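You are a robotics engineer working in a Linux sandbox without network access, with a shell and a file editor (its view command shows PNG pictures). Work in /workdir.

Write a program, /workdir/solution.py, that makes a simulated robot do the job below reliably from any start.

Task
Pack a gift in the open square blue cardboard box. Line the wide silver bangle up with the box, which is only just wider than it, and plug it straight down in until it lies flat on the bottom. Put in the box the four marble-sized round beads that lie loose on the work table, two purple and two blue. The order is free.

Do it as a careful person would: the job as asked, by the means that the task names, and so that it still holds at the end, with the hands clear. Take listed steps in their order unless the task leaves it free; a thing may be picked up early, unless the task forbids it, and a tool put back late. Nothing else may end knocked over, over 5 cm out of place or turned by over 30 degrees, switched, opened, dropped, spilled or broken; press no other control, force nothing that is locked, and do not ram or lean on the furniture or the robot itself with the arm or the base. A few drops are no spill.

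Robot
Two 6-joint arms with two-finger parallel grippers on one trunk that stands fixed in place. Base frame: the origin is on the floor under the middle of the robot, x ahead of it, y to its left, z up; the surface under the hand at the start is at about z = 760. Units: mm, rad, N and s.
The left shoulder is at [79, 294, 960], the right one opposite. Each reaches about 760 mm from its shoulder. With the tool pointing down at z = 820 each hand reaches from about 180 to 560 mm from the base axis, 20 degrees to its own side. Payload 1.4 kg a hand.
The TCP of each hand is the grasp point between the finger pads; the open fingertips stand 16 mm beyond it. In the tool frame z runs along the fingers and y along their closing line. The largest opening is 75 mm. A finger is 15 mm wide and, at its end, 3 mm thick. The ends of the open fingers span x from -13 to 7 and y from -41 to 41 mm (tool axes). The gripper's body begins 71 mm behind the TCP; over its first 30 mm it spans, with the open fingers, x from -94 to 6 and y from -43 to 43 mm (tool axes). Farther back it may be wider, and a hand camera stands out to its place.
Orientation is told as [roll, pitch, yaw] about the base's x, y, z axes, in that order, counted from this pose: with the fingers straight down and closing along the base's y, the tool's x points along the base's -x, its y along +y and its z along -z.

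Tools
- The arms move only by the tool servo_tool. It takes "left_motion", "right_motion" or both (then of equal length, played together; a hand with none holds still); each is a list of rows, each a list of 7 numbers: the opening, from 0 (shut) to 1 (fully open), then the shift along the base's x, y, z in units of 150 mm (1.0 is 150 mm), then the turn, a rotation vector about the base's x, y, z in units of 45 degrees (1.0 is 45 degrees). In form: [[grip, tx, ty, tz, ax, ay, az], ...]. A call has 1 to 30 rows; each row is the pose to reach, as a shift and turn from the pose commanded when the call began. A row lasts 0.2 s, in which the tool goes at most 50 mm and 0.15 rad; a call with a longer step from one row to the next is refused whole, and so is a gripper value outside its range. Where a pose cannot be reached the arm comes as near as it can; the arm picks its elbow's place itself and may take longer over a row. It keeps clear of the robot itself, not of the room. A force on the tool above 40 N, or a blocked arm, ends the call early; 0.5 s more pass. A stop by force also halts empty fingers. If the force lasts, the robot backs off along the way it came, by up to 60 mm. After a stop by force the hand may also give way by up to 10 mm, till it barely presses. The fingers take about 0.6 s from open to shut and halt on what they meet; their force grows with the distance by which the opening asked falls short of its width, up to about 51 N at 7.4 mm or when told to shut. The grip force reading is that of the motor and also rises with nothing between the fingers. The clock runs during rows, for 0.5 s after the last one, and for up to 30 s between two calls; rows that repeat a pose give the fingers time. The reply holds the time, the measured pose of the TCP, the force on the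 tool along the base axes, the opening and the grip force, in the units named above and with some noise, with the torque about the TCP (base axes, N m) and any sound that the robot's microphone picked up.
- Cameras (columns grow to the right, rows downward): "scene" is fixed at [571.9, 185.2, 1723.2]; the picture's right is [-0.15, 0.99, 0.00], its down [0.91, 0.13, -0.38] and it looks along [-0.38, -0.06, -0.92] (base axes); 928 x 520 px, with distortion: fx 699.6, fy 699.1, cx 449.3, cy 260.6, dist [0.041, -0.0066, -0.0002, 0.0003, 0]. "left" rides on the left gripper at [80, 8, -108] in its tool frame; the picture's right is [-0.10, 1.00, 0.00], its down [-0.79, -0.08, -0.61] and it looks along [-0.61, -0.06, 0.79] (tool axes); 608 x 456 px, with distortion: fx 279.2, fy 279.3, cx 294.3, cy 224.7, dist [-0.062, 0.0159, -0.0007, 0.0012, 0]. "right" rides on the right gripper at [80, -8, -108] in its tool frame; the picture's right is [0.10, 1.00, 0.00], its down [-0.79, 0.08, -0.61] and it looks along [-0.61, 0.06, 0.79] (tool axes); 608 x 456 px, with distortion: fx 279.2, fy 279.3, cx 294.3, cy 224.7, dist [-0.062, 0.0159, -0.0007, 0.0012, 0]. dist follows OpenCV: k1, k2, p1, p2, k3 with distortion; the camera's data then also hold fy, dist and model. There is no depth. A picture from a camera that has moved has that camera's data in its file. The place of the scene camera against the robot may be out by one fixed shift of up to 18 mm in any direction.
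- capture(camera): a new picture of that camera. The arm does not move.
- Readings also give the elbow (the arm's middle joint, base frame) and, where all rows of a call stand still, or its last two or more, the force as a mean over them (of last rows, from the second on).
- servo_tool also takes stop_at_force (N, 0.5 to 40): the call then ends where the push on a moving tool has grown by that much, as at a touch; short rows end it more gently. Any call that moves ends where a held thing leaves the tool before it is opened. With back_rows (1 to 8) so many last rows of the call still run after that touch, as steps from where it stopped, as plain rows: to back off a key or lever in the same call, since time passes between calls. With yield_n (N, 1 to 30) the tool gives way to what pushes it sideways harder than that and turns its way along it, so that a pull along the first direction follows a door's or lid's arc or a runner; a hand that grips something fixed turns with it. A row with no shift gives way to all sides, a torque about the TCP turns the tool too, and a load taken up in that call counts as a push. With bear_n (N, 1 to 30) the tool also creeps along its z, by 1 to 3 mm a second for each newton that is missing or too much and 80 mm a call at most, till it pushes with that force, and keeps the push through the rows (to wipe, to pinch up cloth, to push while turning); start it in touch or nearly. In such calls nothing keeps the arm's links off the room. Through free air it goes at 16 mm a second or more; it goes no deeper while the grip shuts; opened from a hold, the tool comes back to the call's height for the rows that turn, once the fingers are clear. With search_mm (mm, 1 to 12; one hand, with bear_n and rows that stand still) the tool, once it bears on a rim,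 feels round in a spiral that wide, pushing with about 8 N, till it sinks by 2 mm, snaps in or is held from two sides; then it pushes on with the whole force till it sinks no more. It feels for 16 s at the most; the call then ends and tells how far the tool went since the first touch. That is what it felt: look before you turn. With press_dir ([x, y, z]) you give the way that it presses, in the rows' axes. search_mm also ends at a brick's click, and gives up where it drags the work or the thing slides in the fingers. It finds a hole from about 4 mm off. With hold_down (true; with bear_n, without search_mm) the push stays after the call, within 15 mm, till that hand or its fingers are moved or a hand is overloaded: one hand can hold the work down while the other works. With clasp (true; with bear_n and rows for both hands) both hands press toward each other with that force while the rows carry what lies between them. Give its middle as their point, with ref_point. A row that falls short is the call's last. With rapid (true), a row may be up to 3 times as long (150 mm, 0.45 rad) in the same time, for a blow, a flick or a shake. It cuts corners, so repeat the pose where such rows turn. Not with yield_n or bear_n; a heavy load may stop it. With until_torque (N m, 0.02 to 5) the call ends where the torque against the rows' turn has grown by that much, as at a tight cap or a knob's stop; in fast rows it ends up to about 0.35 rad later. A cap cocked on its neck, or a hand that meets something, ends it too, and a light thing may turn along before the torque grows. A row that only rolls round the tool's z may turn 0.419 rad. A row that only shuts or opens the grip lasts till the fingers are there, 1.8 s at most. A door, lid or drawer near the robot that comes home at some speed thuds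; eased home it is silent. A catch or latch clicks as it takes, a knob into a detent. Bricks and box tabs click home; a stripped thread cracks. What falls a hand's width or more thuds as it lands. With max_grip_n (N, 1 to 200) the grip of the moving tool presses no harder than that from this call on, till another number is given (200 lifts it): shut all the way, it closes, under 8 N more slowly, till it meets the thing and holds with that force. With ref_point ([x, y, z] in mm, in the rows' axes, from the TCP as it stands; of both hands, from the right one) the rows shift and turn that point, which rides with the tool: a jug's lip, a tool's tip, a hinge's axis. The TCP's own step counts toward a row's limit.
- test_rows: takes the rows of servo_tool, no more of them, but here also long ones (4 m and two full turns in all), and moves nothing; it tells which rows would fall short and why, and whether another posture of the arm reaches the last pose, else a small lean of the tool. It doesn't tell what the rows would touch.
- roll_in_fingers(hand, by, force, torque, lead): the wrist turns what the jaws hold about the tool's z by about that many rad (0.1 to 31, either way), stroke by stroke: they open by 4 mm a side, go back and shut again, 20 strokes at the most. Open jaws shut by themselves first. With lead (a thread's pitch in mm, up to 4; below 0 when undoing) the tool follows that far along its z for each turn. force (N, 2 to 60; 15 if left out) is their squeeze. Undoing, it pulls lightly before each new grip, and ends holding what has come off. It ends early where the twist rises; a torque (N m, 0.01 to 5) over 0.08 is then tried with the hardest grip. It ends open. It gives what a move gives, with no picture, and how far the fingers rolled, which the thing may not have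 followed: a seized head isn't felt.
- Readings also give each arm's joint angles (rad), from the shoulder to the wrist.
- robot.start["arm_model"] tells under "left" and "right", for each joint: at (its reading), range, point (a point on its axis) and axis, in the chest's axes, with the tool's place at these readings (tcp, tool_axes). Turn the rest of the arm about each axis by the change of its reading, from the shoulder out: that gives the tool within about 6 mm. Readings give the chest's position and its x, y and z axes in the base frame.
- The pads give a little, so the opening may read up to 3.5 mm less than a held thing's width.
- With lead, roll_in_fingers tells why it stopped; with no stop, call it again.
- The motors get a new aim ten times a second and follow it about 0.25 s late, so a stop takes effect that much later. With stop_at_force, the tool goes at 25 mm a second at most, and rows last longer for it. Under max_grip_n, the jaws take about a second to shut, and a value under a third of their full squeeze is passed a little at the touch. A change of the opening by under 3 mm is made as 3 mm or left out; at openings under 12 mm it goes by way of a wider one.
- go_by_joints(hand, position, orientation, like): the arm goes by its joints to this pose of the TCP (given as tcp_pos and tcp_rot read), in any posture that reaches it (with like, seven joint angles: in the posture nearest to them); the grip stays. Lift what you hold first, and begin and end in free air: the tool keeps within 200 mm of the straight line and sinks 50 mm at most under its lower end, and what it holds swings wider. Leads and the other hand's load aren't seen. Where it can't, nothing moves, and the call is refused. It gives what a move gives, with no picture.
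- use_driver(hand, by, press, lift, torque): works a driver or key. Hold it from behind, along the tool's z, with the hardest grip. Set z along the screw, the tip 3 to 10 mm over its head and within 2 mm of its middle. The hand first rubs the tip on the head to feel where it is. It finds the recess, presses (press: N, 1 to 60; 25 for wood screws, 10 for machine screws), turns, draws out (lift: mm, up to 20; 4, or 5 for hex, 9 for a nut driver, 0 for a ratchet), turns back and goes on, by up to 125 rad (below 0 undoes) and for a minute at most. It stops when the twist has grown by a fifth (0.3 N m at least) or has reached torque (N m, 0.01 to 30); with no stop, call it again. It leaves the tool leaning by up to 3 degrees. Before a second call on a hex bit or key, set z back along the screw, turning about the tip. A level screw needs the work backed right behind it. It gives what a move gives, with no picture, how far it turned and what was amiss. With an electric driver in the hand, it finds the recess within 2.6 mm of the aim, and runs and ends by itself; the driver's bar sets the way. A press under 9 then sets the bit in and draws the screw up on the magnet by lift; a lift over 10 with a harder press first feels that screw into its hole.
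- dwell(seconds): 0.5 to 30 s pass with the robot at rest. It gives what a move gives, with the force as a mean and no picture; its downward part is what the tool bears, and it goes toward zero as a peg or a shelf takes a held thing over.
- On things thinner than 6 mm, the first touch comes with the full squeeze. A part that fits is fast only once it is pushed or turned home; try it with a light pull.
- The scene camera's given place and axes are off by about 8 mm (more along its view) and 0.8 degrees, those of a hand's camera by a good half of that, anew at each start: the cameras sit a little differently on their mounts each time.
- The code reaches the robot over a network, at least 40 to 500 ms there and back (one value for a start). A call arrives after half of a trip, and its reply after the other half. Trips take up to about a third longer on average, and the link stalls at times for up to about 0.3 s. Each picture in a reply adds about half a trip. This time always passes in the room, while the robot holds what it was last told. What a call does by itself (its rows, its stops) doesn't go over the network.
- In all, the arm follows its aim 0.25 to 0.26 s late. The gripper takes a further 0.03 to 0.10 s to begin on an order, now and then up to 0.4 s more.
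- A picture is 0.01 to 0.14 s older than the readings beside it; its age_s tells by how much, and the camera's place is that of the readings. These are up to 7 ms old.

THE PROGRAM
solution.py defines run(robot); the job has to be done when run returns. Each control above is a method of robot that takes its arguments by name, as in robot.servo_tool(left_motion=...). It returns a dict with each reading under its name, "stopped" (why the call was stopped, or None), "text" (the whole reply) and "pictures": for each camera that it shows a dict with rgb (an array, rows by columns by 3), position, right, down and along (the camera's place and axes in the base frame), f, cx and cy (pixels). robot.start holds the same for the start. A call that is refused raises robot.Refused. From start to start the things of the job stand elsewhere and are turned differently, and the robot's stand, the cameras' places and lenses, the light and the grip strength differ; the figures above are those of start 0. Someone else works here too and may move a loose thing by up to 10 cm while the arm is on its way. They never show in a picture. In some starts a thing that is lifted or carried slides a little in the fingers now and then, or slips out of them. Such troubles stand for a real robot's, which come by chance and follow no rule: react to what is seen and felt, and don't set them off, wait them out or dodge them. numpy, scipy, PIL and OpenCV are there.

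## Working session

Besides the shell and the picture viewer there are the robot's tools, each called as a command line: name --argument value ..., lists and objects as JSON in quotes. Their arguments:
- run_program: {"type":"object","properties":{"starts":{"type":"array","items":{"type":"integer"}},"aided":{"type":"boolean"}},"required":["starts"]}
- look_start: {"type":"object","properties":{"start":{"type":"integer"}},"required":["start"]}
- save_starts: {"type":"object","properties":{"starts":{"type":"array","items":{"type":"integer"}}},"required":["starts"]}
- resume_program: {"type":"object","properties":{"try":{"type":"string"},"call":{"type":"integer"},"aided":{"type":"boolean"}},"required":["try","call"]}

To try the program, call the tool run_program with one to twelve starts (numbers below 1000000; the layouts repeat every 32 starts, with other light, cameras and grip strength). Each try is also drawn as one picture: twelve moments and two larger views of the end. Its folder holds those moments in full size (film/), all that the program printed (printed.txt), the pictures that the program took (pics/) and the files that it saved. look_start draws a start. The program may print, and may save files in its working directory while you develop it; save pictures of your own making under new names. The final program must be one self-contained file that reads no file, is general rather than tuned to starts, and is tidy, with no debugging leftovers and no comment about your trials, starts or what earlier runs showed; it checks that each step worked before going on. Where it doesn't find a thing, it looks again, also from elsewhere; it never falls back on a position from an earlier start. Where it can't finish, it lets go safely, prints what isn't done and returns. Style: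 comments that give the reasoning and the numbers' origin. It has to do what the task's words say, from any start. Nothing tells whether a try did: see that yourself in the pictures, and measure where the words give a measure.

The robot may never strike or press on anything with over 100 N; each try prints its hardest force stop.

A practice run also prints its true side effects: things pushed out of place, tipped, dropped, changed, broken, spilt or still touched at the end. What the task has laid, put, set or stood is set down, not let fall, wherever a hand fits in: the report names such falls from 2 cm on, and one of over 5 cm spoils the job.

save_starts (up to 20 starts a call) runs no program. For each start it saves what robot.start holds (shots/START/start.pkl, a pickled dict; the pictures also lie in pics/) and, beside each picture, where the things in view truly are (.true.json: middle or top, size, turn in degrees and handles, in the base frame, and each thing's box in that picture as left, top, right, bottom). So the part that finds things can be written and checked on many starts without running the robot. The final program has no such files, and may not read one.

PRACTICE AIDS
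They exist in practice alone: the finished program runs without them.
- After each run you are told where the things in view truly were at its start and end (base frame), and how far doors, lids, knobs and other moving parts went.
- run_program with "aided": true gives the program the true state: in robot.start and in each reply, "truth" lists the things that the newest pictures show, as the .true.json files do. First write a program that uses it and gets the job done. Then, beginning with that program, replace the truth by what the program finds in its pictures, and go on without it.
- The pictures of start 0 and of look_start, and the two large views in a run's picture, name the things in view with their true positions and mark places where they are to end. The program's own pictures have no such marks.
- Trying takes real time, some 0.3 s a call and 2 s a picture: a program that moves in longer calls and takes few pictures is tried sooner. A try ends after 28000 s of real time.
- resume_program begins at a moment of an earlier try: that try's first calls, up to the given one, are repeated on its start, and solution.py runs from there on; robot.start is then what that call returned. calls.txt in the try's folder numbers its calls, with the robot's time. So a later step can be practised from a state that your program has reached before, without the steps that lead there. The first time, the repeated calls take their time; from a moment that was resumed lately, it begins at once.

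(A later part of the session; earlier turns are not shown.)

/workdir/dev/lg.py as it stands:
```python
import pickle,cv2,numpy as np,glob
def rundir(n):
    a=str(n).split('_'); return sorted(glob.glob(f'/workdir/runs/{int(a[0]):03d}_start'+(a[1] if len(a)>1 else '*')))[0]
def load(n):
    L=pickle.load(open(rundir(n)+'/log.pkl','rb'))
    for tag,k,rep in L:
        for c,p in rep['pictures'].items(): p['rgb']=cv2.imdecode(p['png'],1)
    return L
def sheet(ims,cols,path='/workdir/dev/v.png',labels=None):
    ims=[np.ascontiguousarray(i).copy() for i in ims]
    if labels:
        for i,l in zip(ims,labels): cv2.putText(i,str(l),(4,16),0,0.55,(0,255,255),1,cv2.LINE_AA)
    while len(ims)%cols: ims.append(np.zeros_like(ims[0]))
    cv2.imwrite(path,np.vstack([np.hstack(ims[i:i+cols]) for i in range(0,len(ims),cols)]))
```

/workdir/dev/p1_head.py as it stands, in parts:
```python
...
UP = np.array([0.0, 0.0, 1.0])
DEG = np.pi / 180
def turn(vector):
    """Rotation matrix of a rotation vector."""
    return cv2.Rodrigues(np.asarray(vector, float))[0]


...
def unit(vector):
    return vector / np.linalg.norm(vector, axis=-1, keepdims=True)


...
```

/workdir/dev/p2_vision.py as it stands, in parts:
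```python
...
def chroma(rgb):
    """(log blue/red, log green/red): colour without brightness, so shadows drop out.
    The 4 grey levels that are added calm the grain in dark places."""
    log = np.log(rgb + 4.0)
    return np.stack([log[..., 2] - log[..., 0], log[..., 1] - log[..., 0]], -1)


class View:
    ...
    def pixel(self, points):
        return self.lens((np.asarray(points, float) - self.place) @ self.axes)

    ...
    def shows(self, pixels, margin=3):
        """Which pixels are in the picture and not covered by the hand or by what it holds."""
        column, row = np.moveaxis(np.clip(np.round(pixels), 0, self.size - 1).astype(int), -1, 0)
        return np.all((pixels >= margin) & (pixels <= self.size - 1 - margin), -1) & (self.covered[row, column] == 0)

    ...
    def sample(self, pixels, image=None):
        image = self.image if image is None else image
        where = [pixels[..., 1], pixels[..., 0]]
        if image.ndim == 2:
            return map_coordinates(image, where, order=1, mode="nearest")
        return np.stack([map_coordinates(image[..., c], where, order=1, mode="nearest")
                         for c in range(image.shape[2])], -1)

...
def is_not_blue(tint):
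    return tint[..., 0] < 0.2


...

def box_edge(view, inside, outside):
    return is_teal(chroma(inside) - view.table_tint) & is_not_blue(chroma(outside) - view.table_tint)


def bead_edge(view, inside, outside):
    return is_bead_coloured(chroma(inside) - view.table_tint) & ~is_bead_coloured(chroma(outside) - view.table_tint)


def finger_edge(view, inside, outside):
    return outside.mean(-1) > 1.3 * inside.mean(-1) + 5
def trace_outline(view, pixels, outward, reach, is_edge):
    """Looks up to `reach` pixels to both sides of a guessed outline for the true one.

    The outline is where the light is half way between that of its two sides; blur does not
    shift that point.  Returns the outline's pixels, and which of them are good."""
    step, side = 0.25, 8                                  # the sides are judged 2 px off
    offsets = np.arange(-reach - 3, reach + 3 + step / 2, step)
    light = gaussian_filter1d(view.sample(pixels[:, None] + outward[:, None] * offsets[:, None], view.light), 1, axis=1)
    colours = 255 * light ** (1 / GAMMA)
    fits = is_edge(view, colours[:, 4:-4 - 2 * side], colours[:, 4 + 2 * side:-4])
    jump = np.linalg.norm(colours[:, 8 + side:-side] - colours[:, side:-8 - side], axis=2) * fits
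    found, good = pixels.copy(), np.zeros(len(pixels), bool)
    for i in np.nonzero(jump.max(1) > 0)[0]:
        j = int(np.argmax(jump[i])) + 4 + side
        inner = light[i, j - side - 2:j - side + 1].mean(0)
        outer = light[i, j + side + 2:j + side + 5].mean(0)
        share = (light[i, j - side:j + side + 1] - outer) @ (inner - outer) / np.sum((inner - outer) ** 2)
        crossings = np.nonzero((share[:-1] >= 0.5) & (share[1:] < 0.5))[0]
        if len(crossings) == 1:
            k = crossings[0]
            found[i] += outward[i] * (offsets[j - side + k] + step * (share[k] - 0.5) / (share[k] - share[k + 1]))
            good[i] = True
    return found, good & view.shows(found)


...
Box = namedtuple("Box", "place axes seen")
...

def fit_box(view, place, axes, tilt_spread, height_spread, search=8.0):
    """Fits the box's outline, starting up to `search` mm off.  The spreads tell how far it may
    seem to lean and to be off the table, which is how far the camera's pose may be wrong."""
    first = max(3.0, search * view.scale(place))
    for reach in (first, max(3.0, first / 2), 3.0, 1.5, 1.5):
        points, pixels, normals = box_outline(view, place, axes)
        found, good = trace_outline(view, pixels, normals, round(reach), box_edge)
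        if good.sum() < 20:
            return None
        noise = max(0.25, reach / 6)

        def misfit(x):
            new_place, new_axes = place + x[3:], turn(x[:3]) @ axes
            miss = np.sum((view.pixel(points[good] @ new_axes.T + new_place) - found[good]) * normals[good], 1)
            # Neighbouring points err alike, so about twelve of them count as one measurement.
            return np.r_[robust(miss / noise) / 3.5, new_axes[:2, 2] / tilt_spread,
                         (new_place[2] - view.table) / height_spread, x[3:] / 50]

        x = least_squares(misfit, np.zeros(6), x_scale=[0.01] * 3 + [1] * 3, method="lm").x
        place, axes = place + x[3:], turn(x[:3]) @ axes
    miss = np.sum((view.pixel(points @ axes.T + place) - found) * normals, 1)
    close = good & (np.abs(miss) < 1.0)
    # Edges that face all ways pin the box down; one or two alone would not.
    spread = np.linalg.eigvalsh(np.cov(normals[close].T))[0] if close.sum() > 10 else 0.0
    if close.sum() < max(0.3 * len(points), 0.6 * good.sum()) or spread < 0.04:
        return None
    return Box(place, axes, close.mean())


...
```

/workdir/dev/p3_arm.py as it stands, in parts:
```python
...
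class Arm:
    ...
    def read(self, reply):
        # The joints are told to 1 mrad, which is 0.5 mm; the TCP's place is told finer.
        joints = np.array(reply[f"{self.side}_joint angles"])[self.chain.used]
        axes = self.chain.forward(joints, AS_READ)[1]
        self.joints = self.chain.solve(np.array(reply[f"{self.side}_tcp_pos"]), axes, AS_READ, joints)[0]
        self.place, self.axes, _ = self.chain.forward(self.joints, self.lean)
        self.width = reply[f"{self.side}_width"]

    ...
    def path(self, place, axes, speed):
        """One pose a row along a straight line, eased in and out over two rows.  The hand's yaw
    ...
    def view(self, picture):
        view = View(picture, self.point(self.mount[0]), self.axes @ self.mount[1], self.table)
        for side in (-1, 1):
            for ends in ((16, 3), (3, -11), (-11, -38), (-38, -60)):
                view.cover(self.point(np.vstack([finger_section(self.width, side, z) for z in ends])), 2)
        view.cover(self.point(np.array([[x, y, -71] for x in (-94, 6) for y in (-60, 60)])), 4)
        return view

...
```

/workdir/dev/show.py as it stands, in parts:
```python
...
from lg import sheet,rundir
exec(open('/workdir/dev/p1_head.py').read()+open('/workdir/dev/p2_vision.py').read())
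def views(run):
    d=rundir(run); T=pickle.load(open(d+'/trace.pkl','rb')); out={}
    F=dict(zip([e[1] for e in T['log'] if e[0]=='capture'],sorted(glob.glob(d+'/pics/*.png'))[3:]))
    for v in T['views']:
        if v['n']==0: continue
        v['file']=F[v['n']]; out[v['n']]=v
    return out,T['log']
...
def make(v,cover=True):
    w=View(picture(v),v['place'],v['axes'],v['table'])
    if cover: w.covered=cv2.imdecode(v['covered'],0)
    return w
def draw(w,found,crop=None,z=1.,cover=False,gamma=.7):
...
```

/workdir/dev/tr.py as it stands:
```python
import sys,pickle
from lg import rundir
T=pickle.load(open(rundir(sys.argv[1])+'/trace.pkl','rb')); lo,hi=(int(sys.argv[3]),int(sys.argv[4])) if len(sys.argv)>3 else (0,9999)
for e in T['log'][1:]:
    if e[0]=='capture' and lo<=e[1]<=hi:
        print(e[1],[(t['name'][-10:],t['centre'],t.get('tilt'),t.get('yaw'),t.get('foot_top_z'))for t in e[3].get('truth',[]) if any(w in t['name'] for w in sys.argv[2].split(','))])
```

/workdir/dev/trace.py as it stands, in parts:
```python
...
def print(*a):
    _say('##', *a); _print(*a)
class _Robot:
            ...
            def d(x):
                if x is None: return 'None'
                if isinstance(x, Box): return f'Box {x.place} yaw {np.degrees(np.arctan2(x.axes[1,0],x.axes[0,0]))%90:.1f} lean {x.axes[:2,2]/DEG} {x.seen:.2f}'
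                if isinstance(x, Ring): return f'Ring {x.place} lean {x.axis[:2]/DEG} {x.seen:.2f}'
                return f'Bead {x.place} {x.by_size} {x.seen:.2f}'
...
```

run_program --starts '[0]' --aided true

```text
start 0: the program ran to its end; ended at 62 s after 45 calls; force stops 0; side effects: none; picture: runs/009_start0/film.png
truly, at the start (base frame, mm): silver bangle middle [436.0, 153.0, 769.0], turned 56.0 degrees; gift box middle [299.0, 93.0, 773.0], turned -158.0 degrees; large amethyst bead middle [273.0, -19.0, 768.0], turned 113.0 degrees; large amethyst bead middle [311.0, 436.0, 768.0], turned -63.0 degrees; large lapis bead middle [455.0, -203.0, 768.0], turned 22.0 degrees; large lapis bead middle [425.0, -38.0, 768.0], turned -152.0 degrees; chain-nose pliers middle [580.0, 147.0, 764.0], turned -90.0 degrees; chain-nose pliers handle middle [616.0, 155.0, 764.0], turned to -0.0 degrees (shut 17.0, open 0.0); peacock pendant middle [588.0, 47.0, 766.0], turned -90.0 degrees; round pendant blank middle [566.0, -32.0, 761.0], turned -90.0 degrees; flat-nose pliers middle [607.0, 373.0, 764.0], turned -18.0 degrees; stone bead link middle [609.0, 63.0, 764.0], turned 90.0 degrees; wire-wrapped silk bead middle [633.0, 84.0, 765.0], turned -128.0 degrees; stone bead link middle [609.0, 32.0, 764.0], turned -90.0 degrees; stone bead link middle [653.0, 100.0, 764.0], turned 45.0 degrees; flat-nose pliers handle middle [610.0, 408.0, 764.0], turned to -0.0 degrees (shut 17.0, open 0.0)
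truly, at the end (base frame, mm): silver bangle middle [304.0, 76.0, 785.0], turned 38.0 degrees; gift box middle [301.0, 85.0, 773.0], turned -156.0 degrees; large amethyst bead middle [273.0, -19.0, 768.0], turned 113.0 degrees; large amethyst bead middle [311.0, 436.0, 768.0], turned -63.0 degrees; large lapis bead middle [455.0, -203.0, 768.0], turned 22.0 degrees; large lapis bead middle [425.0, -38.0, 768.0], turned -152.0 degrees; leather polishing block middle [570.0, -480.0, 772.0], turned -20.0 degrees; howlite bead middle [560.0, -305.0, 764.0], turned 4.0 degrees; measuring jug middle [620.0, -680.0, 832.0], turned 155.0 degrees
truly, parts that move: chain-nose pliers handle turns from 17 (shut) to 0 (open) degrees: -0 at the start, -0 to -0 on the way, -0 at the end; flat-nose pliers handle turns from 17 (shut) to 0 (open) degrees: -0 at the start, -0 to -0 on the way, -0 at the end
```

```bash
cd /workdir; cat $(ls -d runs/* | tail -1)/trace.txt | cut -c1-210; cd dev; python3 tr.py 9 bangle,gift 10 80
```

```text
     find_box Box [299.4  86.6 758. ] yaw 22.2 lean [ 0.1 -0.2] 0.67 (0.1s)
     find_bangle Ring [433.3 145.8 767.3] lean [-0.2 -0.1] 0.74 (0.4s)
[1] t=6 r to [ 240. -515.  950.] rpy [  0.   0. -50.] d [ -27.  -462.6  -26.8] err [-1.   1.2 -2.7] [ 0.4  0.2 -0.1] F [-2.8, 4.6, -1.7] w 75.0  
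[2] t=9 l to [299.4  86.6 848. ] rpy [ -0.  -15.  -41.7] d [ -34.4 -124.2 -129.4] err [-1.7  2.2 -3. ] [ 0.5  0.6 -0.1] F [1.9, -1.9, 0.7] w 75.0  
[3] t=10 l to [299.4  86.6 848. ] rpy [ -0.  -15.  -41.7] d [ 1.7 -2.2  3. ] err [ 0.5 -0.7  2.1] [-0.4 -0.5  0. ] F [0.0, -0.1, -1.6] w 75.0  
[4] capture left
     find_box Box [294.5  93.1 758.2] yaw 24.1 lean [ 3.4 -4.2] 0.66 (0.1s)
[5] t=11 l to [299.9  86.4 832.8] rpy [  0.  -15.  -41.7] d [  0.    0.5 -17.3] err [-0.5 -0.4 -0. ] [-0.2 -0.1  0.2] F [-3.1, 3.6, -0.1] w 75.0  
[6] capture left
     find_box Box [298.9  88.2 757.5] yaw 24.0 lean [ 0.1 -0. ] 0.65 (0.1s)
[7] t=14 l to [430.8 146.9 828.6] rpy [  0.  -15.  -22.4] d [131.4  60.9  -4.2] err [ 1.3 -1.4  1.5] [-0.  -0.1 -0.1] F [-6.3, 0.7, -0.6] w 75.0  
[8] capture left
     find_bangle Ring [436.9 151.  776.4] lean [-3.1  1. ] 0.64 (0.3s)
[9] t=16 l opening 30 -> 29.6 force 0.1 moved [ 0.9  1.  -0.2] F [-3.4, 0.6, 0.4]  
[10] t=18 l to [434.3 152.  804.7] rpy [  0.  -15.  -22.4] d [  1.3   5.5 -25.2] err [ 1.  -0.3  1.1] [-0.  -0.5  0.1] F [-0.1, -0.3, 2.2] w 29.6  
[11] capture left
     fit_rim Ring [435.3 153.1 775.5] lean [-1.4  1.8] 0.53 (0.0s)
   off [-2.5  2.4 -2.1]
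[12] t=20 l to [432.8 154.1 781.7] rpy [  0.  -15.  -22.4] d [ -2.5   2.4 -24.1] err [-1.   0.6  0.3] [0.1 0.1 0.1] F [-1.4, 0.0, 1.8] w 29.6  
[13] capture left
     fit_rim Ring [431.2 155.2 778.7] lean [-0.4  0.8] 0.44 (0.1s)
   off [-3.1  1.6  3. ]
[14] t=26 l opening 75 -> 51.0 force 0.0 moved [1.2 0.2 0.1] F [-3.3, 1.7, 3.4]  
[15] capture left
     fit_rim Ring [432.6 154.2 778. ] lean [-1.9  1. ] 0.42 (0.1s)
   held [ 1.2 -0.8  4. ] [-13.    0.2 -55.8]
[16] t=27 l to [433.  154.9 797.1] rpy [  0.  -15.  -22.4] d [ 0.  0. 15.] err [-2.7 -0.3 -3.2] [0.3 0.3 0. ] F [-4.8, 1.6, -2.8] w 51.0  
[17] t=28 l to [433.  154.9 797.1] rpy [  0.  -15.  -22.4] d [2.7 0.3 3.2] err [-0.4  0.7 -0.9] [ 0.1  0.2 -0.2] F [-1.2, -0.6, -3.1] w 51.0  
[18] capture left
     fit_rim Ring [435.1 154.4 789.3] lean [-4.   0.4] 0.45 (0.0s)
   held [-0.9 -0.2  7.4] [-10.9  -1.1 -56.2]
[19] t=30 l to [432.6 155.6 821.2] rpy [  0.  -15.  -22.4] d [ 0.  0. 25.] err [ 0.4  1.6 -1. ] [-0.   0.1  0.3] F [-0.9, 0.5, -4.6] w 51.0  
[20] capture left
     fit_rim Ring [435.5 155.9 813. ] lean [-4.4  0.4] 0.57 (0.0s)
   held [-0.8 -0.2  7.7] [-10.6  -1.4 -56.3]
[21] t=34 l to [297.5  89.9 826.9] rpy [ -1.4 -10.7 -41.3] d [-135.5  -67.3    6.7] err [ 0.7 -1.3  0.6] [-0.2  0.1  0. ] F [2.9, -2.3, -1.4] w 51.0  
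[22] capture left
     fit_rim Ring [299.8  87.1 820.4] lean [0.9 2.2] 0.38 (0.0s)
   held [-0.8  0.1  7.4] [ -9.9   0.6 -56.4]
     fit_box Box [298.5  88.3 758.3] yaw 23.8 lean [ 0.1 -0.2] 0.53 (0.1s)
   off [-1.1  0.9 -0.1]
[23] t=35 l to [297.1  89.5 815.4] rpy [ -1.4 -10.7 -41.3] d [ -1.1   0.9 -12.1] err [ 0.2 -0.5  1.2] [-0.2 -0.  -0.1] F [0.5, 0.7, 2.3] w 51.0  
[24] capture left
     fit_rim Ring [297.8  88.  811. ] lean [2.  2.7] 0.42 (0.0s)
   held [ 0.  -0.3  5.7] [-10.5   1.8 -56.3]
     fit_box Box [298.2  89.6 759.1] yaw 23.9 lean [-0.2  0.5] 0.39 (0.1s)
   off [ 0.2  2.1 -1.9]
[25] t=36 l to [297.5  91.1 814.7] rpy [ -1.4 -10.7 -41.3] d [ 0.2  2.1 -1.9] err [ 0.1 -0.8  0.6] [-0.1 -0.1 -0.3] F [4.0, -3.9, -2.2] w 51.0  
[26] t=40 l to [297.5  91.1 757.7] rpy [ -1.4 -10.7 -41.3] d [ -0.1   0.8 -57.6] err [ 4.4 -9.4 52.1] [-2.3 -1.  -0.3] F [0.3, -1.0, 0.2] w 51.2 stopped in row 12 (left hand): the force on the tool changed by a
[27] capture left
     fit_rim Ring [302.3  80.4 804.2] lean [0.  6.5] 0.57 (0.0s)
   held [ 0.1 -0.5  5.7] [ -8.6   2.4 -56.6]
     fit_box None (0.1s)
[28] t=42 l opening 35 -> 35.3 force 0.0 moved [ 1.5 -0.8 -0.4] F [0.6, -0.4, 0.8]  
[29] capture left
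[30] t=44 l to [303.4  80.9 849.4] rpy [ -2.5 -13.4 -41.4] d [ 0.  0. 40.] err [ 8.3 -8.7 -3.4] [-1.9 -2.  -0.1] F [1.2, -1.1, -2.4] w 35.3  
[31] t=45 l to [303.4  80.9 849.4] rpy [ -2.5 -13.4 -41.4] d [-8.3  8.7  3.4] err [ 3.8 -3.3 -0.7] [-1.  -0.9  0. ] F [1.0, -2.1, -2.2] w 35.3  
[32] t=46 l to [303.4  80.9 849.4] rpy [ -2.5 -13.4 -41.4] d [-3.8  3.3  0.7] err [ 3.2 -4.8  0.3] [-0.9 -0.9  0.2] F [-4.0, 4.1, -0.2] w 35.3  
[33] t=48 l to [303.4  80.9 849.4] rpy [ -2.5 -13.4 -41.4] d [-3.2  4.8 -0.3] err [ 3.6 -3.3  0.3] [-0.8 -0.7 -0. ] F [-0.3, -0.5, 1.3] w 35.3  
[34] capture left
[35] t=49 l to [298.   90.2 829.1] rpy [  0.  -20.  -41.4] d [ -9.   12.6 -20.6] err [ 3.6 -4.6  0.2] [-1.1 -0.8 -0.1] F [5.5, -2.3, -0.3] w 35.3  
[36] t=50 l to [298.   90.2 829.1] rpy [  0.  -20.  -41.4] d [-3.6  4.6 -0.2] err [ 2.8 -2.5 -0.7] [-1.  -0.7  0.1] F [2.7, -2.0, -0.9] w 35.3  
[37] capture left
     find_box Box [302.7  81.  758.2] yaw 26.2 lean [-0.2  0.8] 0.43 (0.1s)
     fit_rim Ring [300.3  90.4 779.3] lean [ 0.3 -0.4] 0.24 (0.1s)
[38] t=52 l to [298.   90.2 829.1] rpy [  0.    0.  -41.4] d [-2.8  2.5  0.7] err [ 2.9 -4.5  0.6] [-0.6 -1.  -0.2] F [-3.0, 3.1, -1.4] w 35.3  
[39] t=54 l to [298.   90.2 829.1] rpy [  0.    0.  -41.4] d [-2.9  4.5 -0.6] err [ 1.5 -1.5 -1.4] [-0.4 -0.2 -0.2] F [1.3, -3.7, 0.0] w 35.3  
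[40] capture left
     find_box Box [301.1  85.1 761.5] yaw 26.3 lean [-1.1  1.9] 0.61 (0.1s)
     fit_rim Ring [295.5  89.8 784.5] lean [-0.6  0.9] 0.25 (0.1s)
[41] t=58 l to [240. 515. 950.] rpy [ 0.  0. 50.] d [-59.5 426.3 122.3] err [ -4.3 -11.5   0.4] [ 0.8 -0.2  0.2] F [-4.1, -3.7, -2.7] w 35.3  
[42] t=59 l to [240. 515. 950.] rpy [ 0.  0. 50.] d [ 4.3 11.5 -0.4] err [-0.7 -5.1 -5. ] [-0.3 -0.1  0. ] F [-2.2, -3.4, -2.3] w 35.3  
[43] t=60 l to [240. 515. 950.] rpy [ 0.  0. 50.] d [0.7 5.1 5. ] err [-2.9 -3.7 -7.4] [-0.6  0.3 -0.3] F [-0.1, -2.4, -1.4] w 35.3  
[44] t=61 l to [240. 515. 950.] rpy [ 0.  0. 50.] d [2.9 3.7 7.4] err [-0.9 -3.4 -7.2] [-0.6  0.2  0. ] F [1.0, 0.1, 0.7] w 35.3  
[45] capture scene
     find_box Box [300.9  77.3 753.9] yaw 24.5 lean [ 0.1 -0.1] 0.72 (0.0s)
     fit_rim Ring [298.7  72.2 777.1] lean [0.2 0.3] 0.52 (0.1s)
11 [('ver bangle', [436.0, 153.0, 769.0], 0, 56.0, [760.0, 778.0]), ('gift box', [299.0, 93.0, 773.0], 0, -158.0, [760.0, 786.0])]
13 [('ver bangle', [436.0, 153.0, 769.0], 0, 56.0, [760.0, 778.0]), ('gift box', [299.0, 93.0, 773.0], 0, -158.0, [760.0, 786.0])]
15 [('ver bangle', [436.0, 152.0, 769.0], 0, 56.0, [760.0, 778.0]), ('gift box', [299.0, 93.0, 773.0], 0, -158.0, [760.0, 786.0])]
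18 [('ver bangle', [435.0, 153.0, 783.0], 1, 56.0, [773.0, 792.0]), ('gift box', [299.0, 93.0, 773.0], 0, -158.0, [760.0, 786.0])]
20 [('ver bangle', [435.0, 155.0, 806.0], 1, 56.0, [797.0, 816.0]), ('gift box', [299.0, 93.0, 773.0], 0, -158.0, [760.0, 786.0])]
22 [('ver bangle', [301.0, 86.0, 813.0], 5, 37.0, [800.0, 826.0]), ('gift box', [299.0, 93.0, 773.0], 0, -158.0, [760.0, 786.0])]
24 [('ver bangle', [300.0, 86.0, 802.0], 5, 37.0, [789.0, 815.0]), ('gift box', [299.0, 93.0, 773.0], 0, -158.0, [760.0, 786.0])]
27 [('ver bangle', [304.0, 77.0, 795.0], 2, 37.0, [784.0, 806.0]), ('gift box', [302.0, 88.0, 784.0], 17, -159.0, [760.0, 809.0])]
29 [('ver bangle', [303.0, 78.0, 785.0], 21, 37.0, [761.0, 808.0]), ('gift box', [301.0, 86.0, 773.0], 0, -157.0, [760.0, 786.0])]
34 [('ver bangle', [304.0, 76.0, 785.0], 21, 38.0, [761.0, 809.0]), ('gift box', [301.0, 85.0, 773.0], 0, -156.0, [760.0, 786.0])]
37 [('ver bangle', [304.0, 76.0, 785.0], 21, 38.0, [761.0, 809.0]), ('gift box', [301.0, 85.0, 773.0], 0, -156.0, [760.0, 786.0])]
40 [('ver bangle', [304.0, 76.0, 785.0], 21, 38.0, [761.0, 809.0]), ('gift box', [301.0, 85.0, 773.0], 0, -156.0, [760.0, 786.0])]
45 [('ver bangle', [304.0, 76.0, 785.0], 21, 38.0, [761.0, 809.0]), ('gift box', [301.0, 85.0, 773.0], 0, -156.0, [760.0, 786.0])]
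```

```bash
cd /workdir/dev; python3 show.py 9 4 6 22 24 -c -z 2.6 160 20 460 300; grep -a "^\[26\]" ../runs/009_start0/trace.txt | cut -c150-
```

```text
ped in row 12 (left hand): the force on the tool changed by as much as was asked; the commanded pose now lies on the row's line, as far along as the tool got 
```

View /workdir/dev/v.png

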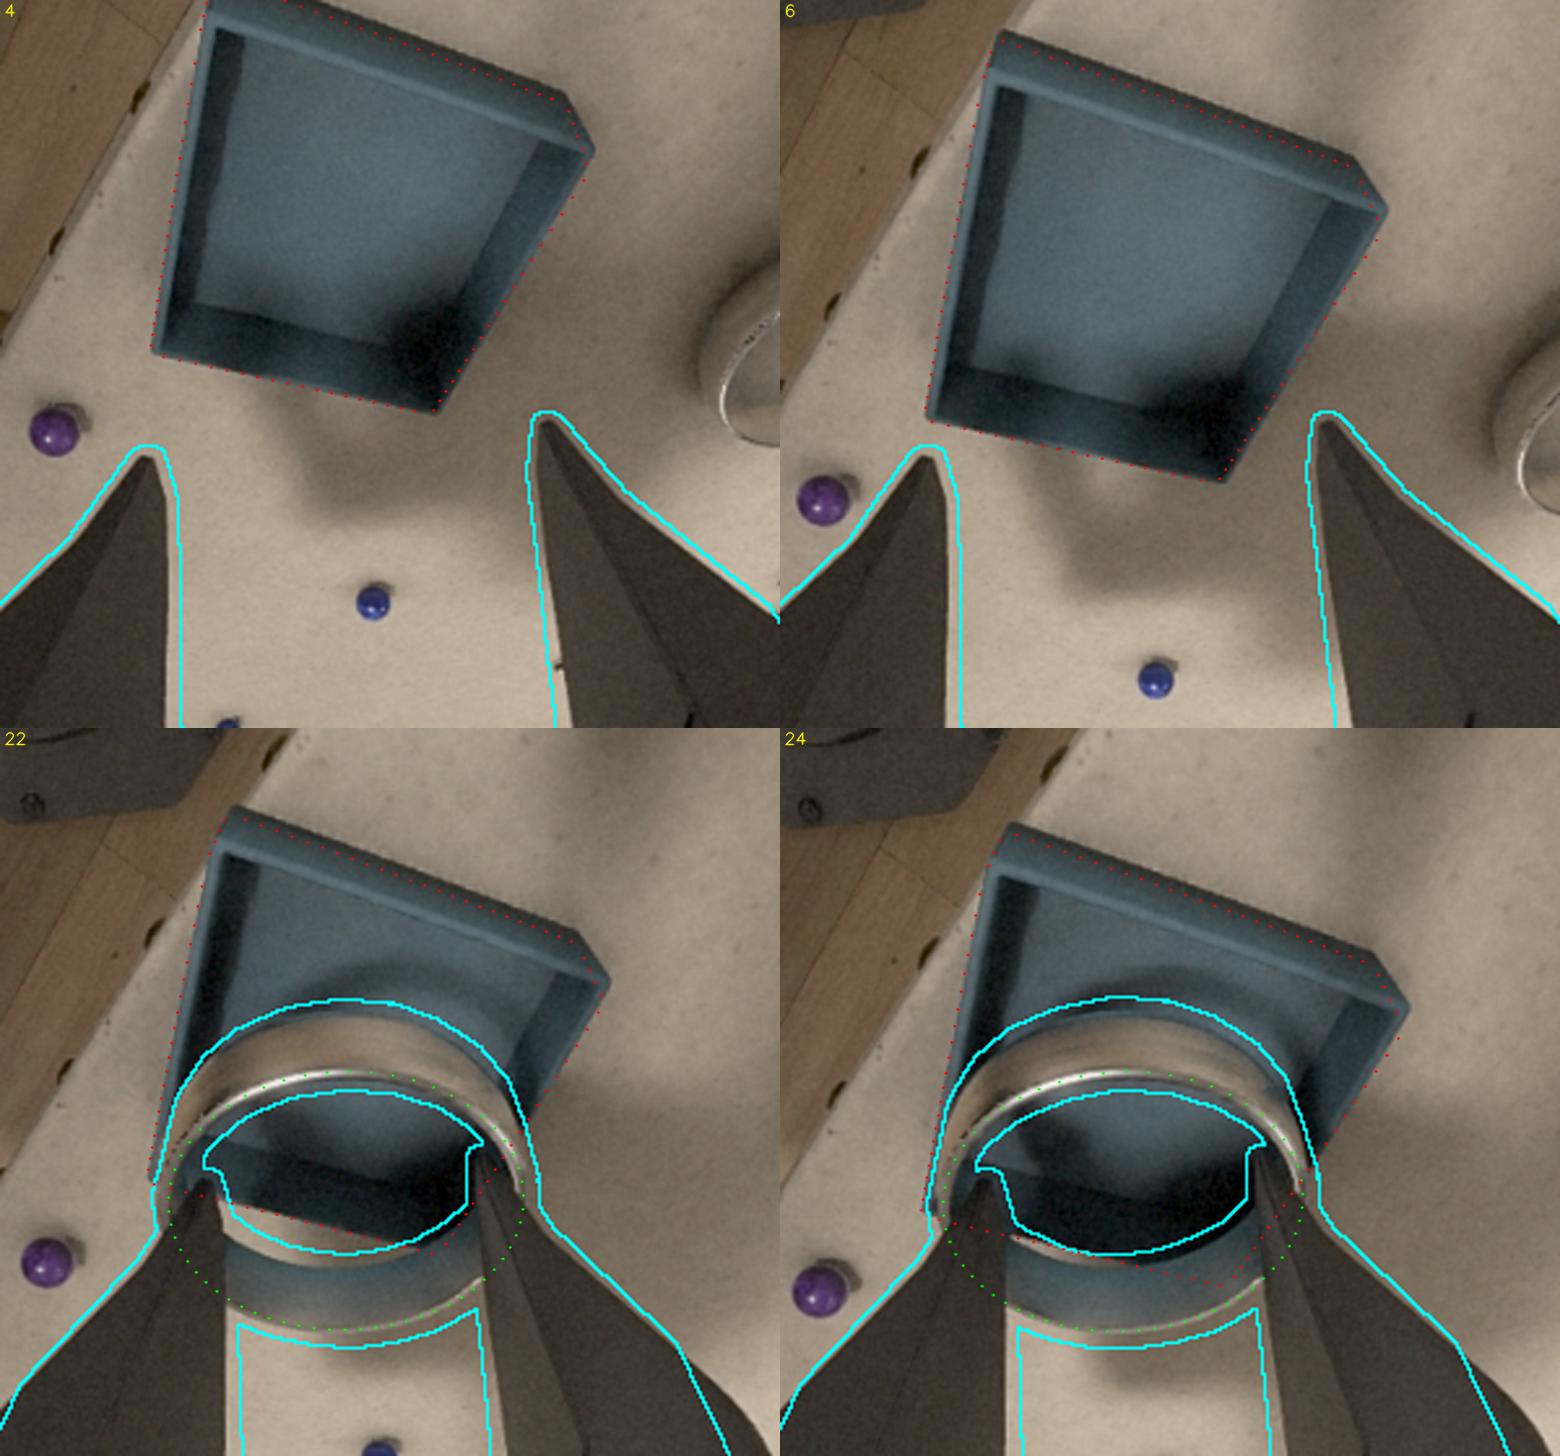

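```bash
cd /workdir/dev; cat > t8.py <<'E'
from show import *
np.set_printoptions(precision=2,suppress=True,linewidth=250,formatter={'float':lambda x:f'{x:5.2f}'})
V,_=views(9); w=make(V[6])
def prof(a,b,n=24):
    a,b=np.array(a,float),np.array(b,float); d=unit(b-a); t=d[::-1]*[1,-1]
    P=a+np.outer(np.arange(n),d); c=np.mean([w.sample(P+t*k) for k in range(-3,4)],0)
    print('grey',' '.join(f'{x:5.0f}' for x in c.mean(1))); T=chroma(c)-w.table_tint; print('b/r',T[:,0]); print('g/r',T[:,1]); print()
f=lambda x,y:(160+(x-780)/2.6,20+y/2.6)
prof(f(1200,80),f(1180,140),32)
prof(f(940,200),f(1000,209),24)
prof(f(1330,370),f(1280,340),24)
prof(f(1080,470),f(1090,420),24)
E
python3 t8.py; python3 - <<'E'
import sys; sys.path.insert(0,'/workdir/dev')
import pickle,json,cv2,numpy as np
from lg import sheet
ims=[]
for i in range(16):
  s=pickle.load(open(f'/workdir/shots/{i}/start.pkl','rb'))
  for c in('left','right'):
    T=[t for t in json.load(open(f'/workdir/shots/{i}/pics/000_{c}.true.json'))['things'] if 'gift' in t['name'] and 'box' in t]
    if not T: continue
    b=T[0]['box']; r=max(b[2]-b[0],b[3]-b[1])//2+6; x,y=(b[0]+b[2])//2+100,(b[1]+b[3])//2+100
    im=cv2.copyMakeBorder(s['pictures'][c]['rgb'][...,::-1],100,100,100,100,0)[y-r:y+r,x-r:x+r]
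    if im.size and im.shape[0]==im.shape[1]: ims.append(cv2.resize((255*(im/255)**.7).astype(np.uint8),(220,220),interpolation=cv2.INTER_CUBIC))
sheet(ims[:28],7)
E
```

```text
grey   105   103   100    98   100   100    76    35    23    25    29    32    33    37    40    42    43    44    47    49    53    62    72    77    76    67    60    62    63    62    63    64
b/r [-0.01  0.00  0.00 -0.01  0.00  0.03  0.04  0.01  0.14  0.27  0.34  0.38  0.44  0.47  0.50  0.54  0.57  0.58  0.59  0.61  0.62  0.60  0.57  0.55  0.55  0.58  0.58  0.54  0.52  0.53  0.54  0.54]
g/r [ 0.00  0.01 -0.00 -0.00  0.01  0.01  0.02  0.02  0.10  0.18  0.24  0.26  0.28  0.30  0.33  0.35  0.36  0.38  0.37  0.39  0.38  0.35  0.33  0.32  0.32  0.35  0.35  0.32  0.30  0.30  0.30  0.30]

grey   101    99    97    96    95    94    95    91    64    65    68    64    52    31    15    15    17    18    18    19    18    19    21    23
b/r [ 0.00  0.00 -0.01 -0.00 -0.00 -0.00  0.04  0.14  0.31  0.49  0.54  0.55  0.55  0.61  0.70  0.61  0.52  0.49  0.50  0.52  0.58  0.57  0.58  0.58]
g/r [ 0.00 -0.00 -0.01 -0.00  0.01  0.00  0.01  0.06  0.19  0.30  0.32  0.33  0.33  0.41  0.49  0.40  0.32  0.27  0.31  0.32  0.36  0.35  0.36  0.37]

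grey    62    62    60    60    59    58    58    58    56    54    54    54    50    49    51    46    39    35    34    34    35    33    32    32
b/r [-0.09 -0.09 -0.09 -0.09 -0.10 -0.10 -0.09 -0.08 -0.08 -0.09 -0.07  0.01  0.18  0.40  0.54  0.62  0.68  0.68  0.65  0.66  0.65  0.66  0.67  0.68]
g/r [-0.04 -0.04 -0.03 -0.03 -0.03 -0.03 -0.03 -0.02 -0.03 -0.02 -0.02  0.02  0.10  0.23  0.33  0.39  0.43  0.42  0.40  0.41  0.41  0.40  0.41  0.44]

grey    80    82    82    83    86    89    80    65    54    43    38    37    35    34    33    33    31    30    28    27    27    27    28    27
b/r [-0.05 -0.04 -0.04 -0.05 -0.02  0.05  0.15  0.32  0.47  0.59  0.66  0.68  0.69  0.69  0.70  0.69  0.70  0.70  0.71  0.72  0.74  0.71  0.67  0.65]
g/r [-0.02 -0.03 -0.02 -0.02 -0.01  0.02  0.08  0.19  0.28  0.36  0.41  0.42  0.43  0.43  0.44  0.44  0.45  0.43  0.43  0.46  0.47  0.44  0.41  0.39]
```

View /workdir/dev/v.png

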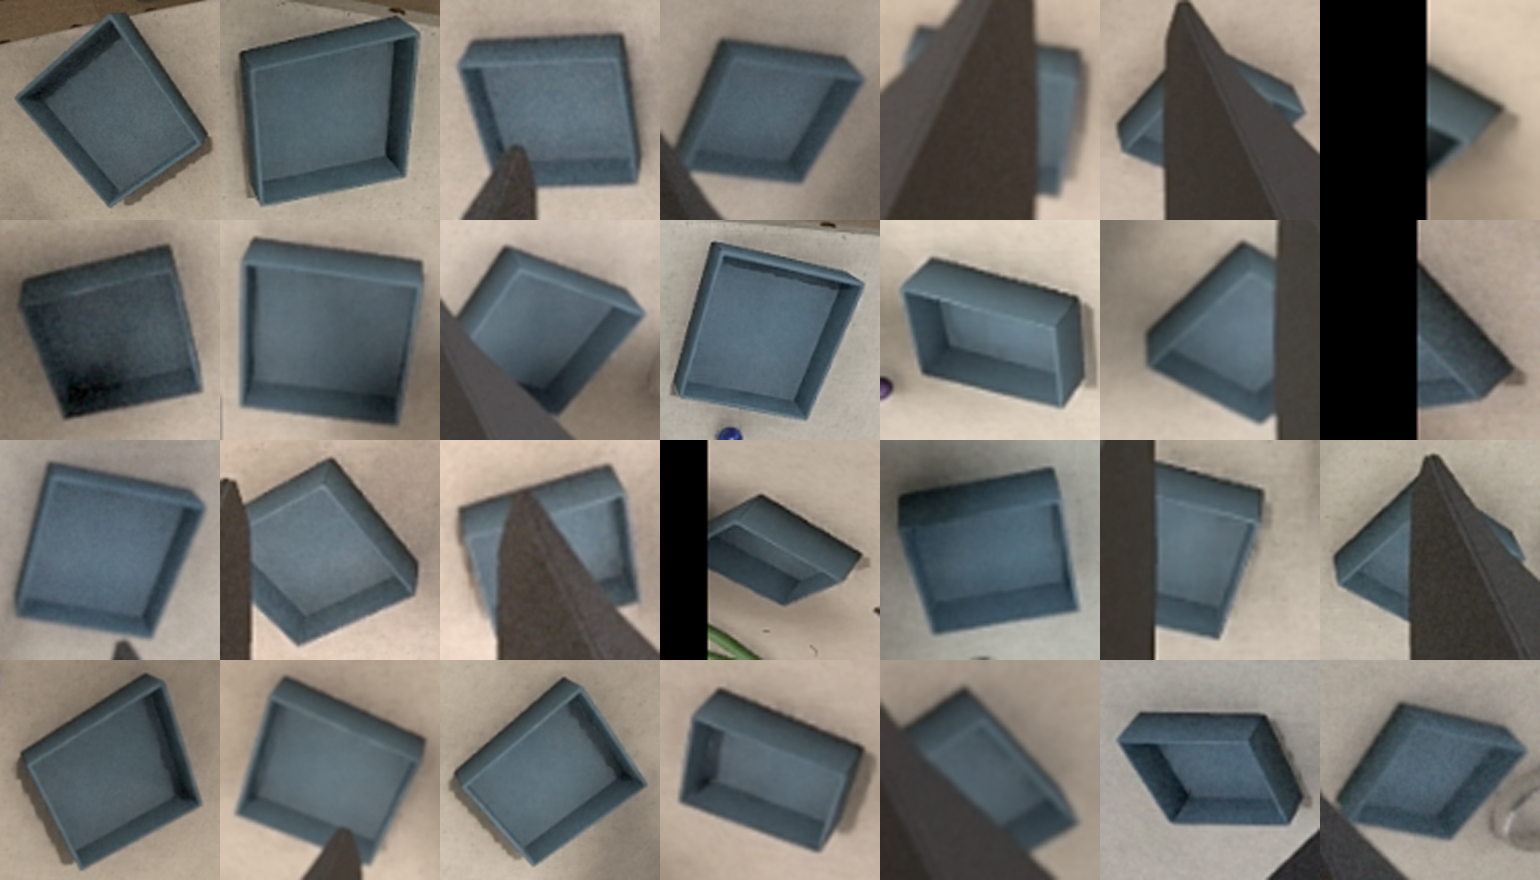

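```bash
cd /workdir/dev; python3 - <<'E'
from show import *
ims=[]
for run,ns in ((6,(7,17)),(9,(13,20,24,27))):
    V,_=views(run)
    for n in ns:
        w=make(V[n]); f=[x for x in V[n]['found'] if x[0]=='Ring'][:1]; c=w.pixel(f[0][1][0]).astype(int)
        ims.append(draw(w,f,(c[0]-85,c[1]-75,c[0]+85,c[1]+55),3.2))
sheet(ims,3)
E
```

```text
(no output)
```

View /workdir/dev/v.png

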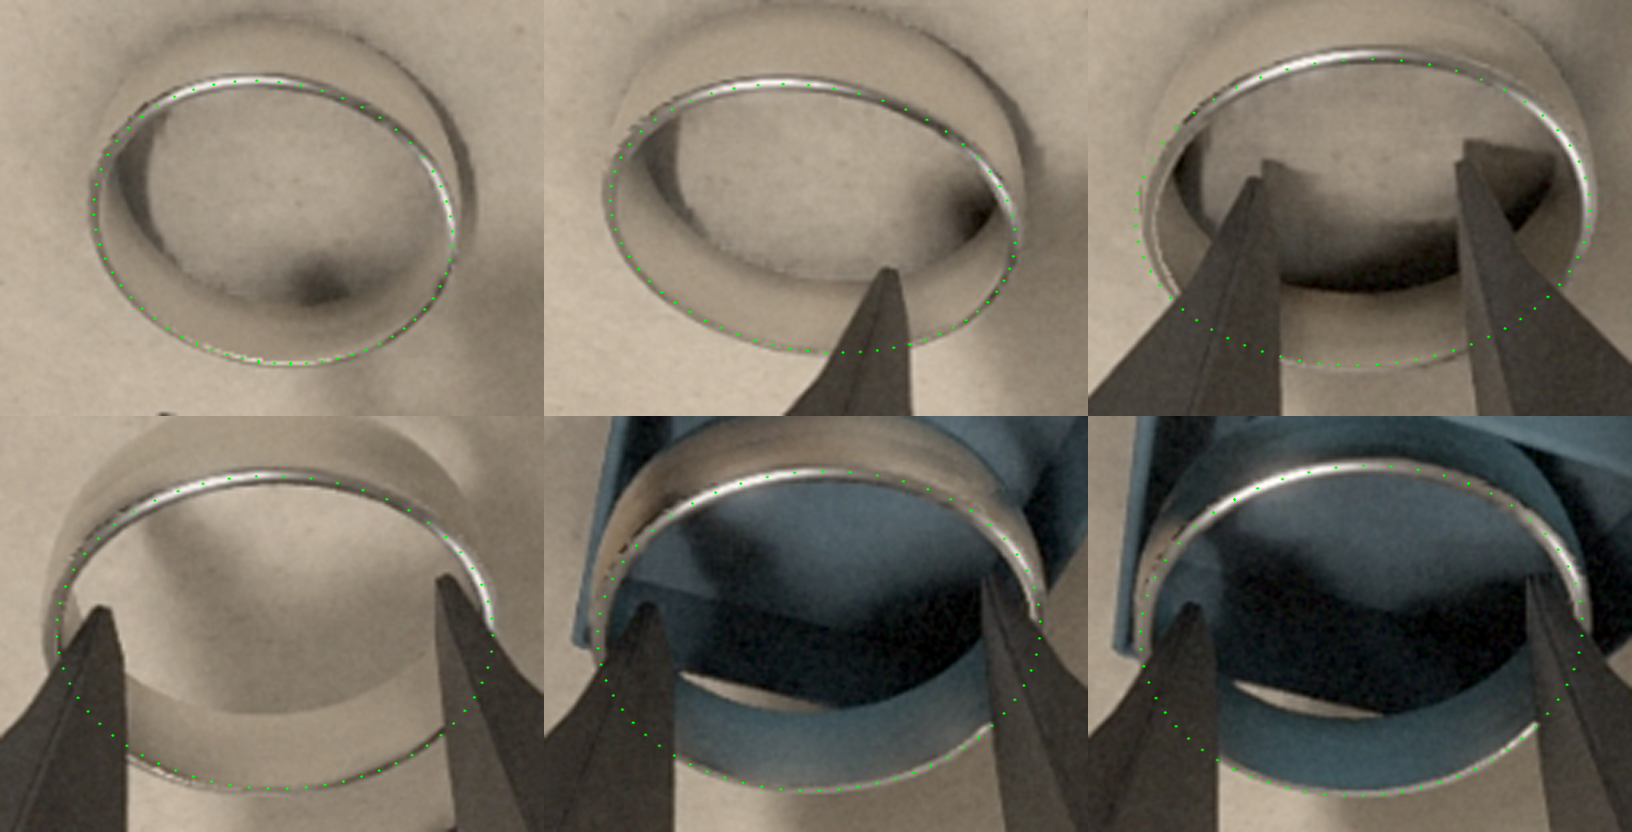

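```bash
cd /workdir/dev; python3 - <<'E'
s=open('p2_vision.py').read()
a=s.index('def box_edge'); b=s.index('def bead_edge')
s=s[:a]+'''def box_edge(view, inside, outside):
    """The rim is much bluer than the table.  The walls' foot hardly is, as the table's own
    light falls on it, but it is far darker than a shadow."""
    bluer = chroma(inside)[..., 0] - chroma(outside)[..., 0]
    darker = (outside[..., 0] + 4) / (inside[..., 0] + 4)
    return is_not_blue(chroma(outside) - view.table_tint) & ((bluer > 0.35) | (bluer > 0.06) & (darker > 1.8))


'''+s[b:]
s=s.replace('''    if close.sum() < max(0.3 * len(points), 0.6 * good.sum()) or spread < 0.04:
        return None
    return Box(place, axes, close.mean())''','''    seen = close.sum() / max(view.shows(found).sum(), 1)
    if close.mean() < 0.3 or seen < least_seen or spread < 0.04:
        return None
    return Box(place, axes, seen)''')
s=s.replace("def fit_box(view, place, axes, tilt_spread, height_spread, search=8.0):","def fit_box(view, place, axes, tilt_spread, height_spread, search=8.0, least_seen=0.5):")
s=s.replace("        jump = np.linalg.norm(colours[:, 8 + side:-side] - colours[:, side:-8 - side], axis=2) * fits","XX")
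s=s.replace("jump = np.linalg.norm(colours[:, 8 + side:-side] - colours[:, side:-8 - side], axis=2) * fits","jump = np.linalg.norm(colours[:, 8 + side:-side] - colours[:, side:-8 - side], axis=2) * fits")
open('p2_vision.py','w').write(s)
E
cat > t9.py <<'E'
from show import *
np.set_printoptions(precision=1,suppress=True,linewidth=250)
for run in sys.argv[1:]:
    V,L=views(run); TR={e[1]:e[3].get('truth',[]) for e in L[1:] if e[0]=='capture'}
    for n,v in V.items():
        B=[x for k,x in v['found'] if k=='Box']
        if not B or not v['info']: continue
        w=make(v); i=v['info']; b=fit_box(w,B[0][0],B[0][1],5*DEG,15)
        if not b: print(run,n,'none'); continue
        Rr=turn(-0*UP); sw=turn(UP*-i['joints'][0])
        lean=i['lean']+turn(UP*-0.27786).dot(sw.T@np.cross(b.axes[:,2],UP))
        o=f"{run} {n} box {b.place} lean {b.axes[:2,2]/DEG} total {lean/DEG} seen {b.seen:.2f}"
        R=[x for k,x in v['found'] if k=='Ring']; T={t['name']:np.array(t['centre']) for t in TR[n] if 'centre' in t}
        if R and 'gift box' in T:
            tb=[t for t in TR[n] if t['name']=='gift box'][0]; yaw=np.arctan2(b.axes[1,0],b.axes[0,0]); dy=(tb['yaw']*DEG-yaw+np.pi/4)%(np.pi/2)-np.pi/4
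            rel=turn(UP*(yaw+dy))@b.axes.T@(R[0][0]-9*R[0][1]-b.place)
            o+=f" ring err {rel-(T['silver bangle']-T['gift box']+[0,0,13])}"
        print(o)
E
python3 t9.py 6 9; python3 t1.py 0 1 2 3 4 5 6 7 8 9 10 11 12 13 14 15 | cut -d'|' -f1 | paste - - -
```

```text
6 3 box [293.1  94.6 758.2] lean [ 2.2 -0.5] total [ 0.5 -2.2  0. ] seen 0.99
6 5 box [297.6  96.  758.7] lean [-0.2 -0.5] total [ 0.6 -1.8  0. ] seen 0.98
6 41 box [299.2  93.4 758.2] lean [-0.3  0.1] total [ 0.7 -1.5  0. ] seen 1.00 ring err [ 0.7  0.1 -1.1]
6 45 box [298.9  93.2 758.3] lean [0.  0.1] total [ 0.8 -1.4  0. ] seen 1.00 ring err [ 0.7  0.4 -1.3]
6 50 box [298.2  93.4 758.1] lean [0.2 0. ] total [ 0.8 -1.6  0. ] seen 0.99 ring err [ 1.9 -0.6 -2.4]
6 52 box [299.1  94.3 757.6] lean [0.1 0.1] total [ 0.9 -1.7  0. ] seen 0.99 ring err [ 2.2 -1.5 -2.8]
6 58 box [297.8  93.9 761. ] lean [-1.2  4.7] total [4.9 1.  0. ] seen 0.75 ring err [ 0.9 -2.2 -4.6]
6 66 box [297.1  94.4 757.6] lean [-0.4  0.3] total [ 1.  -1.2  0. ] seen 0.84 ring err [ -0.1   0.  -19.7]
6 68 box [295.6  97.4 760.6] lean [-0.1 -1. ] total [-0.1 -1.9  0. ] seen 0.86 ring err [  1.1  -0.9 -23.3]
9 4 box [293.9  94.7 759.2] lean [ 1.6 -0.6] total [ 0.2 -1.7  0. ] seen 0.98
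9 6 box [298.2  90.  758.7] lean [-1.6  3.2] total [-0.1 -2.   0. ] seen 0.99
9 22 box [297.8  90.3 759.7] lean [-1.4  3.3] total [ 0.1 -2.3  0. ] seen 0.98 ring err [ 0.9  0.3 -1.6]
9 24 box [297.5  91.5 760. ] lean [-1.7  3.7] total [ 0.2 -2.   0. ] seen 0.96 ring err [-0.   0.3 -0.4]
9 37 box [301.8  83.1 758.9] lean [-1.7  3.5] total [ 0.3 -1.7  0. ] seen 0.90 ring err [ -4.   15.7 -13.2]
9 40 box [301.2  85.1 761.6] lean [-1.6  2.3] total [-0.7 -2.3  0. ] seen 0.91 ring err [ -8.   13.1 -10.8]
0 s box [-0.1 -6.5 -3.4] 0.61 	0 l box [-1.9 -0.9  2.4] 0.98 	0 r box [ -7.3 -21.1   0.5] 0.90 
1 s box [ 2.4 -8.  -5.3] 1.00 	1 l box [-17.7  18.2  -7.8] 0.92 	1 r box [-11.3   4.6   2.1] 0.95 
2 s box [ -0.9 -16.6  -7. ] 1.00 	2 l box MISS 	2 r box MISS 
3 s box [ -9.6 -19.4 -11.2] 0.98 	3 l box MISS 	3 r box [-21.    4.7  -8.2] 1.00 
4 s box [18.4  8.   2.9] 0.63 	4 l box [ 2.1 -9.5  5.5] 1.00 	4 r box [ 7.2 23.4  6.6] 0.69 
5 s box [ 1.9 -0.9  0.1] 1.00 	5 l box - 	5 r box [ 1.  -6.4 -4.2] 0.97 
6 s box [-4.   9.9  2.1] 0.97 	6 l box [ 11.7  -3.7 -10. ] 0.99 	6 r box [-7.8  9.8 -1. ] 0.59 
7 s box [-13.8  -3.9   2.4] 1.00 	7 l box MISS 	7 r box [ 9.9 -3.7  3.5] 0.99 
8 s box [  8.9  17.1 -12.1] 1.00 	8 l box [-3.3 11.5 -5.2] 0.77 	8 r box MISS 
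9 s box [11.7 -4.4 -8.1] 1.00 	9 l box [ 21.8  16.9 -18.4] 1.00 	9 r box [10.9  2.7  6.2] 1.00 
10 s box [ 2.9  9.2 -4.1] 0.83 	10 l box [  5.9 -23.8   7.5] 0.53 	10 r box MISS 
11 s box [-14.9   3.3  -5. ] 0.86 	11 l box - 	11 r box [-5.1 -9.9 -5.4] 0.97 
12 s box [22.7 16.5  3. ] 0.99 	12 l box [-0.3 -3.3 -2.1] 0.92 	12 r box [-1.4  7.6  6.9] 0.97 
13 s box [8.2 5.7 9.2] 0.94 	13 l box [-29.7 -21.  -10. ] 1.00 	13 r box MISS 
14 s box [  7.7 -28.1  -7.7] 0.70 	14 l box [  8.1 -13.1   6.3] 0.85 	14 r box [-17.   -1.3  -4.6] 0.95 
15 s box [-16.5  -5.4  -7.7] 0.73 	15 l box [-1.  -4.3 14.2] 0.96 	15 r box [-2.8 15.6  3.4] 0.51 
```

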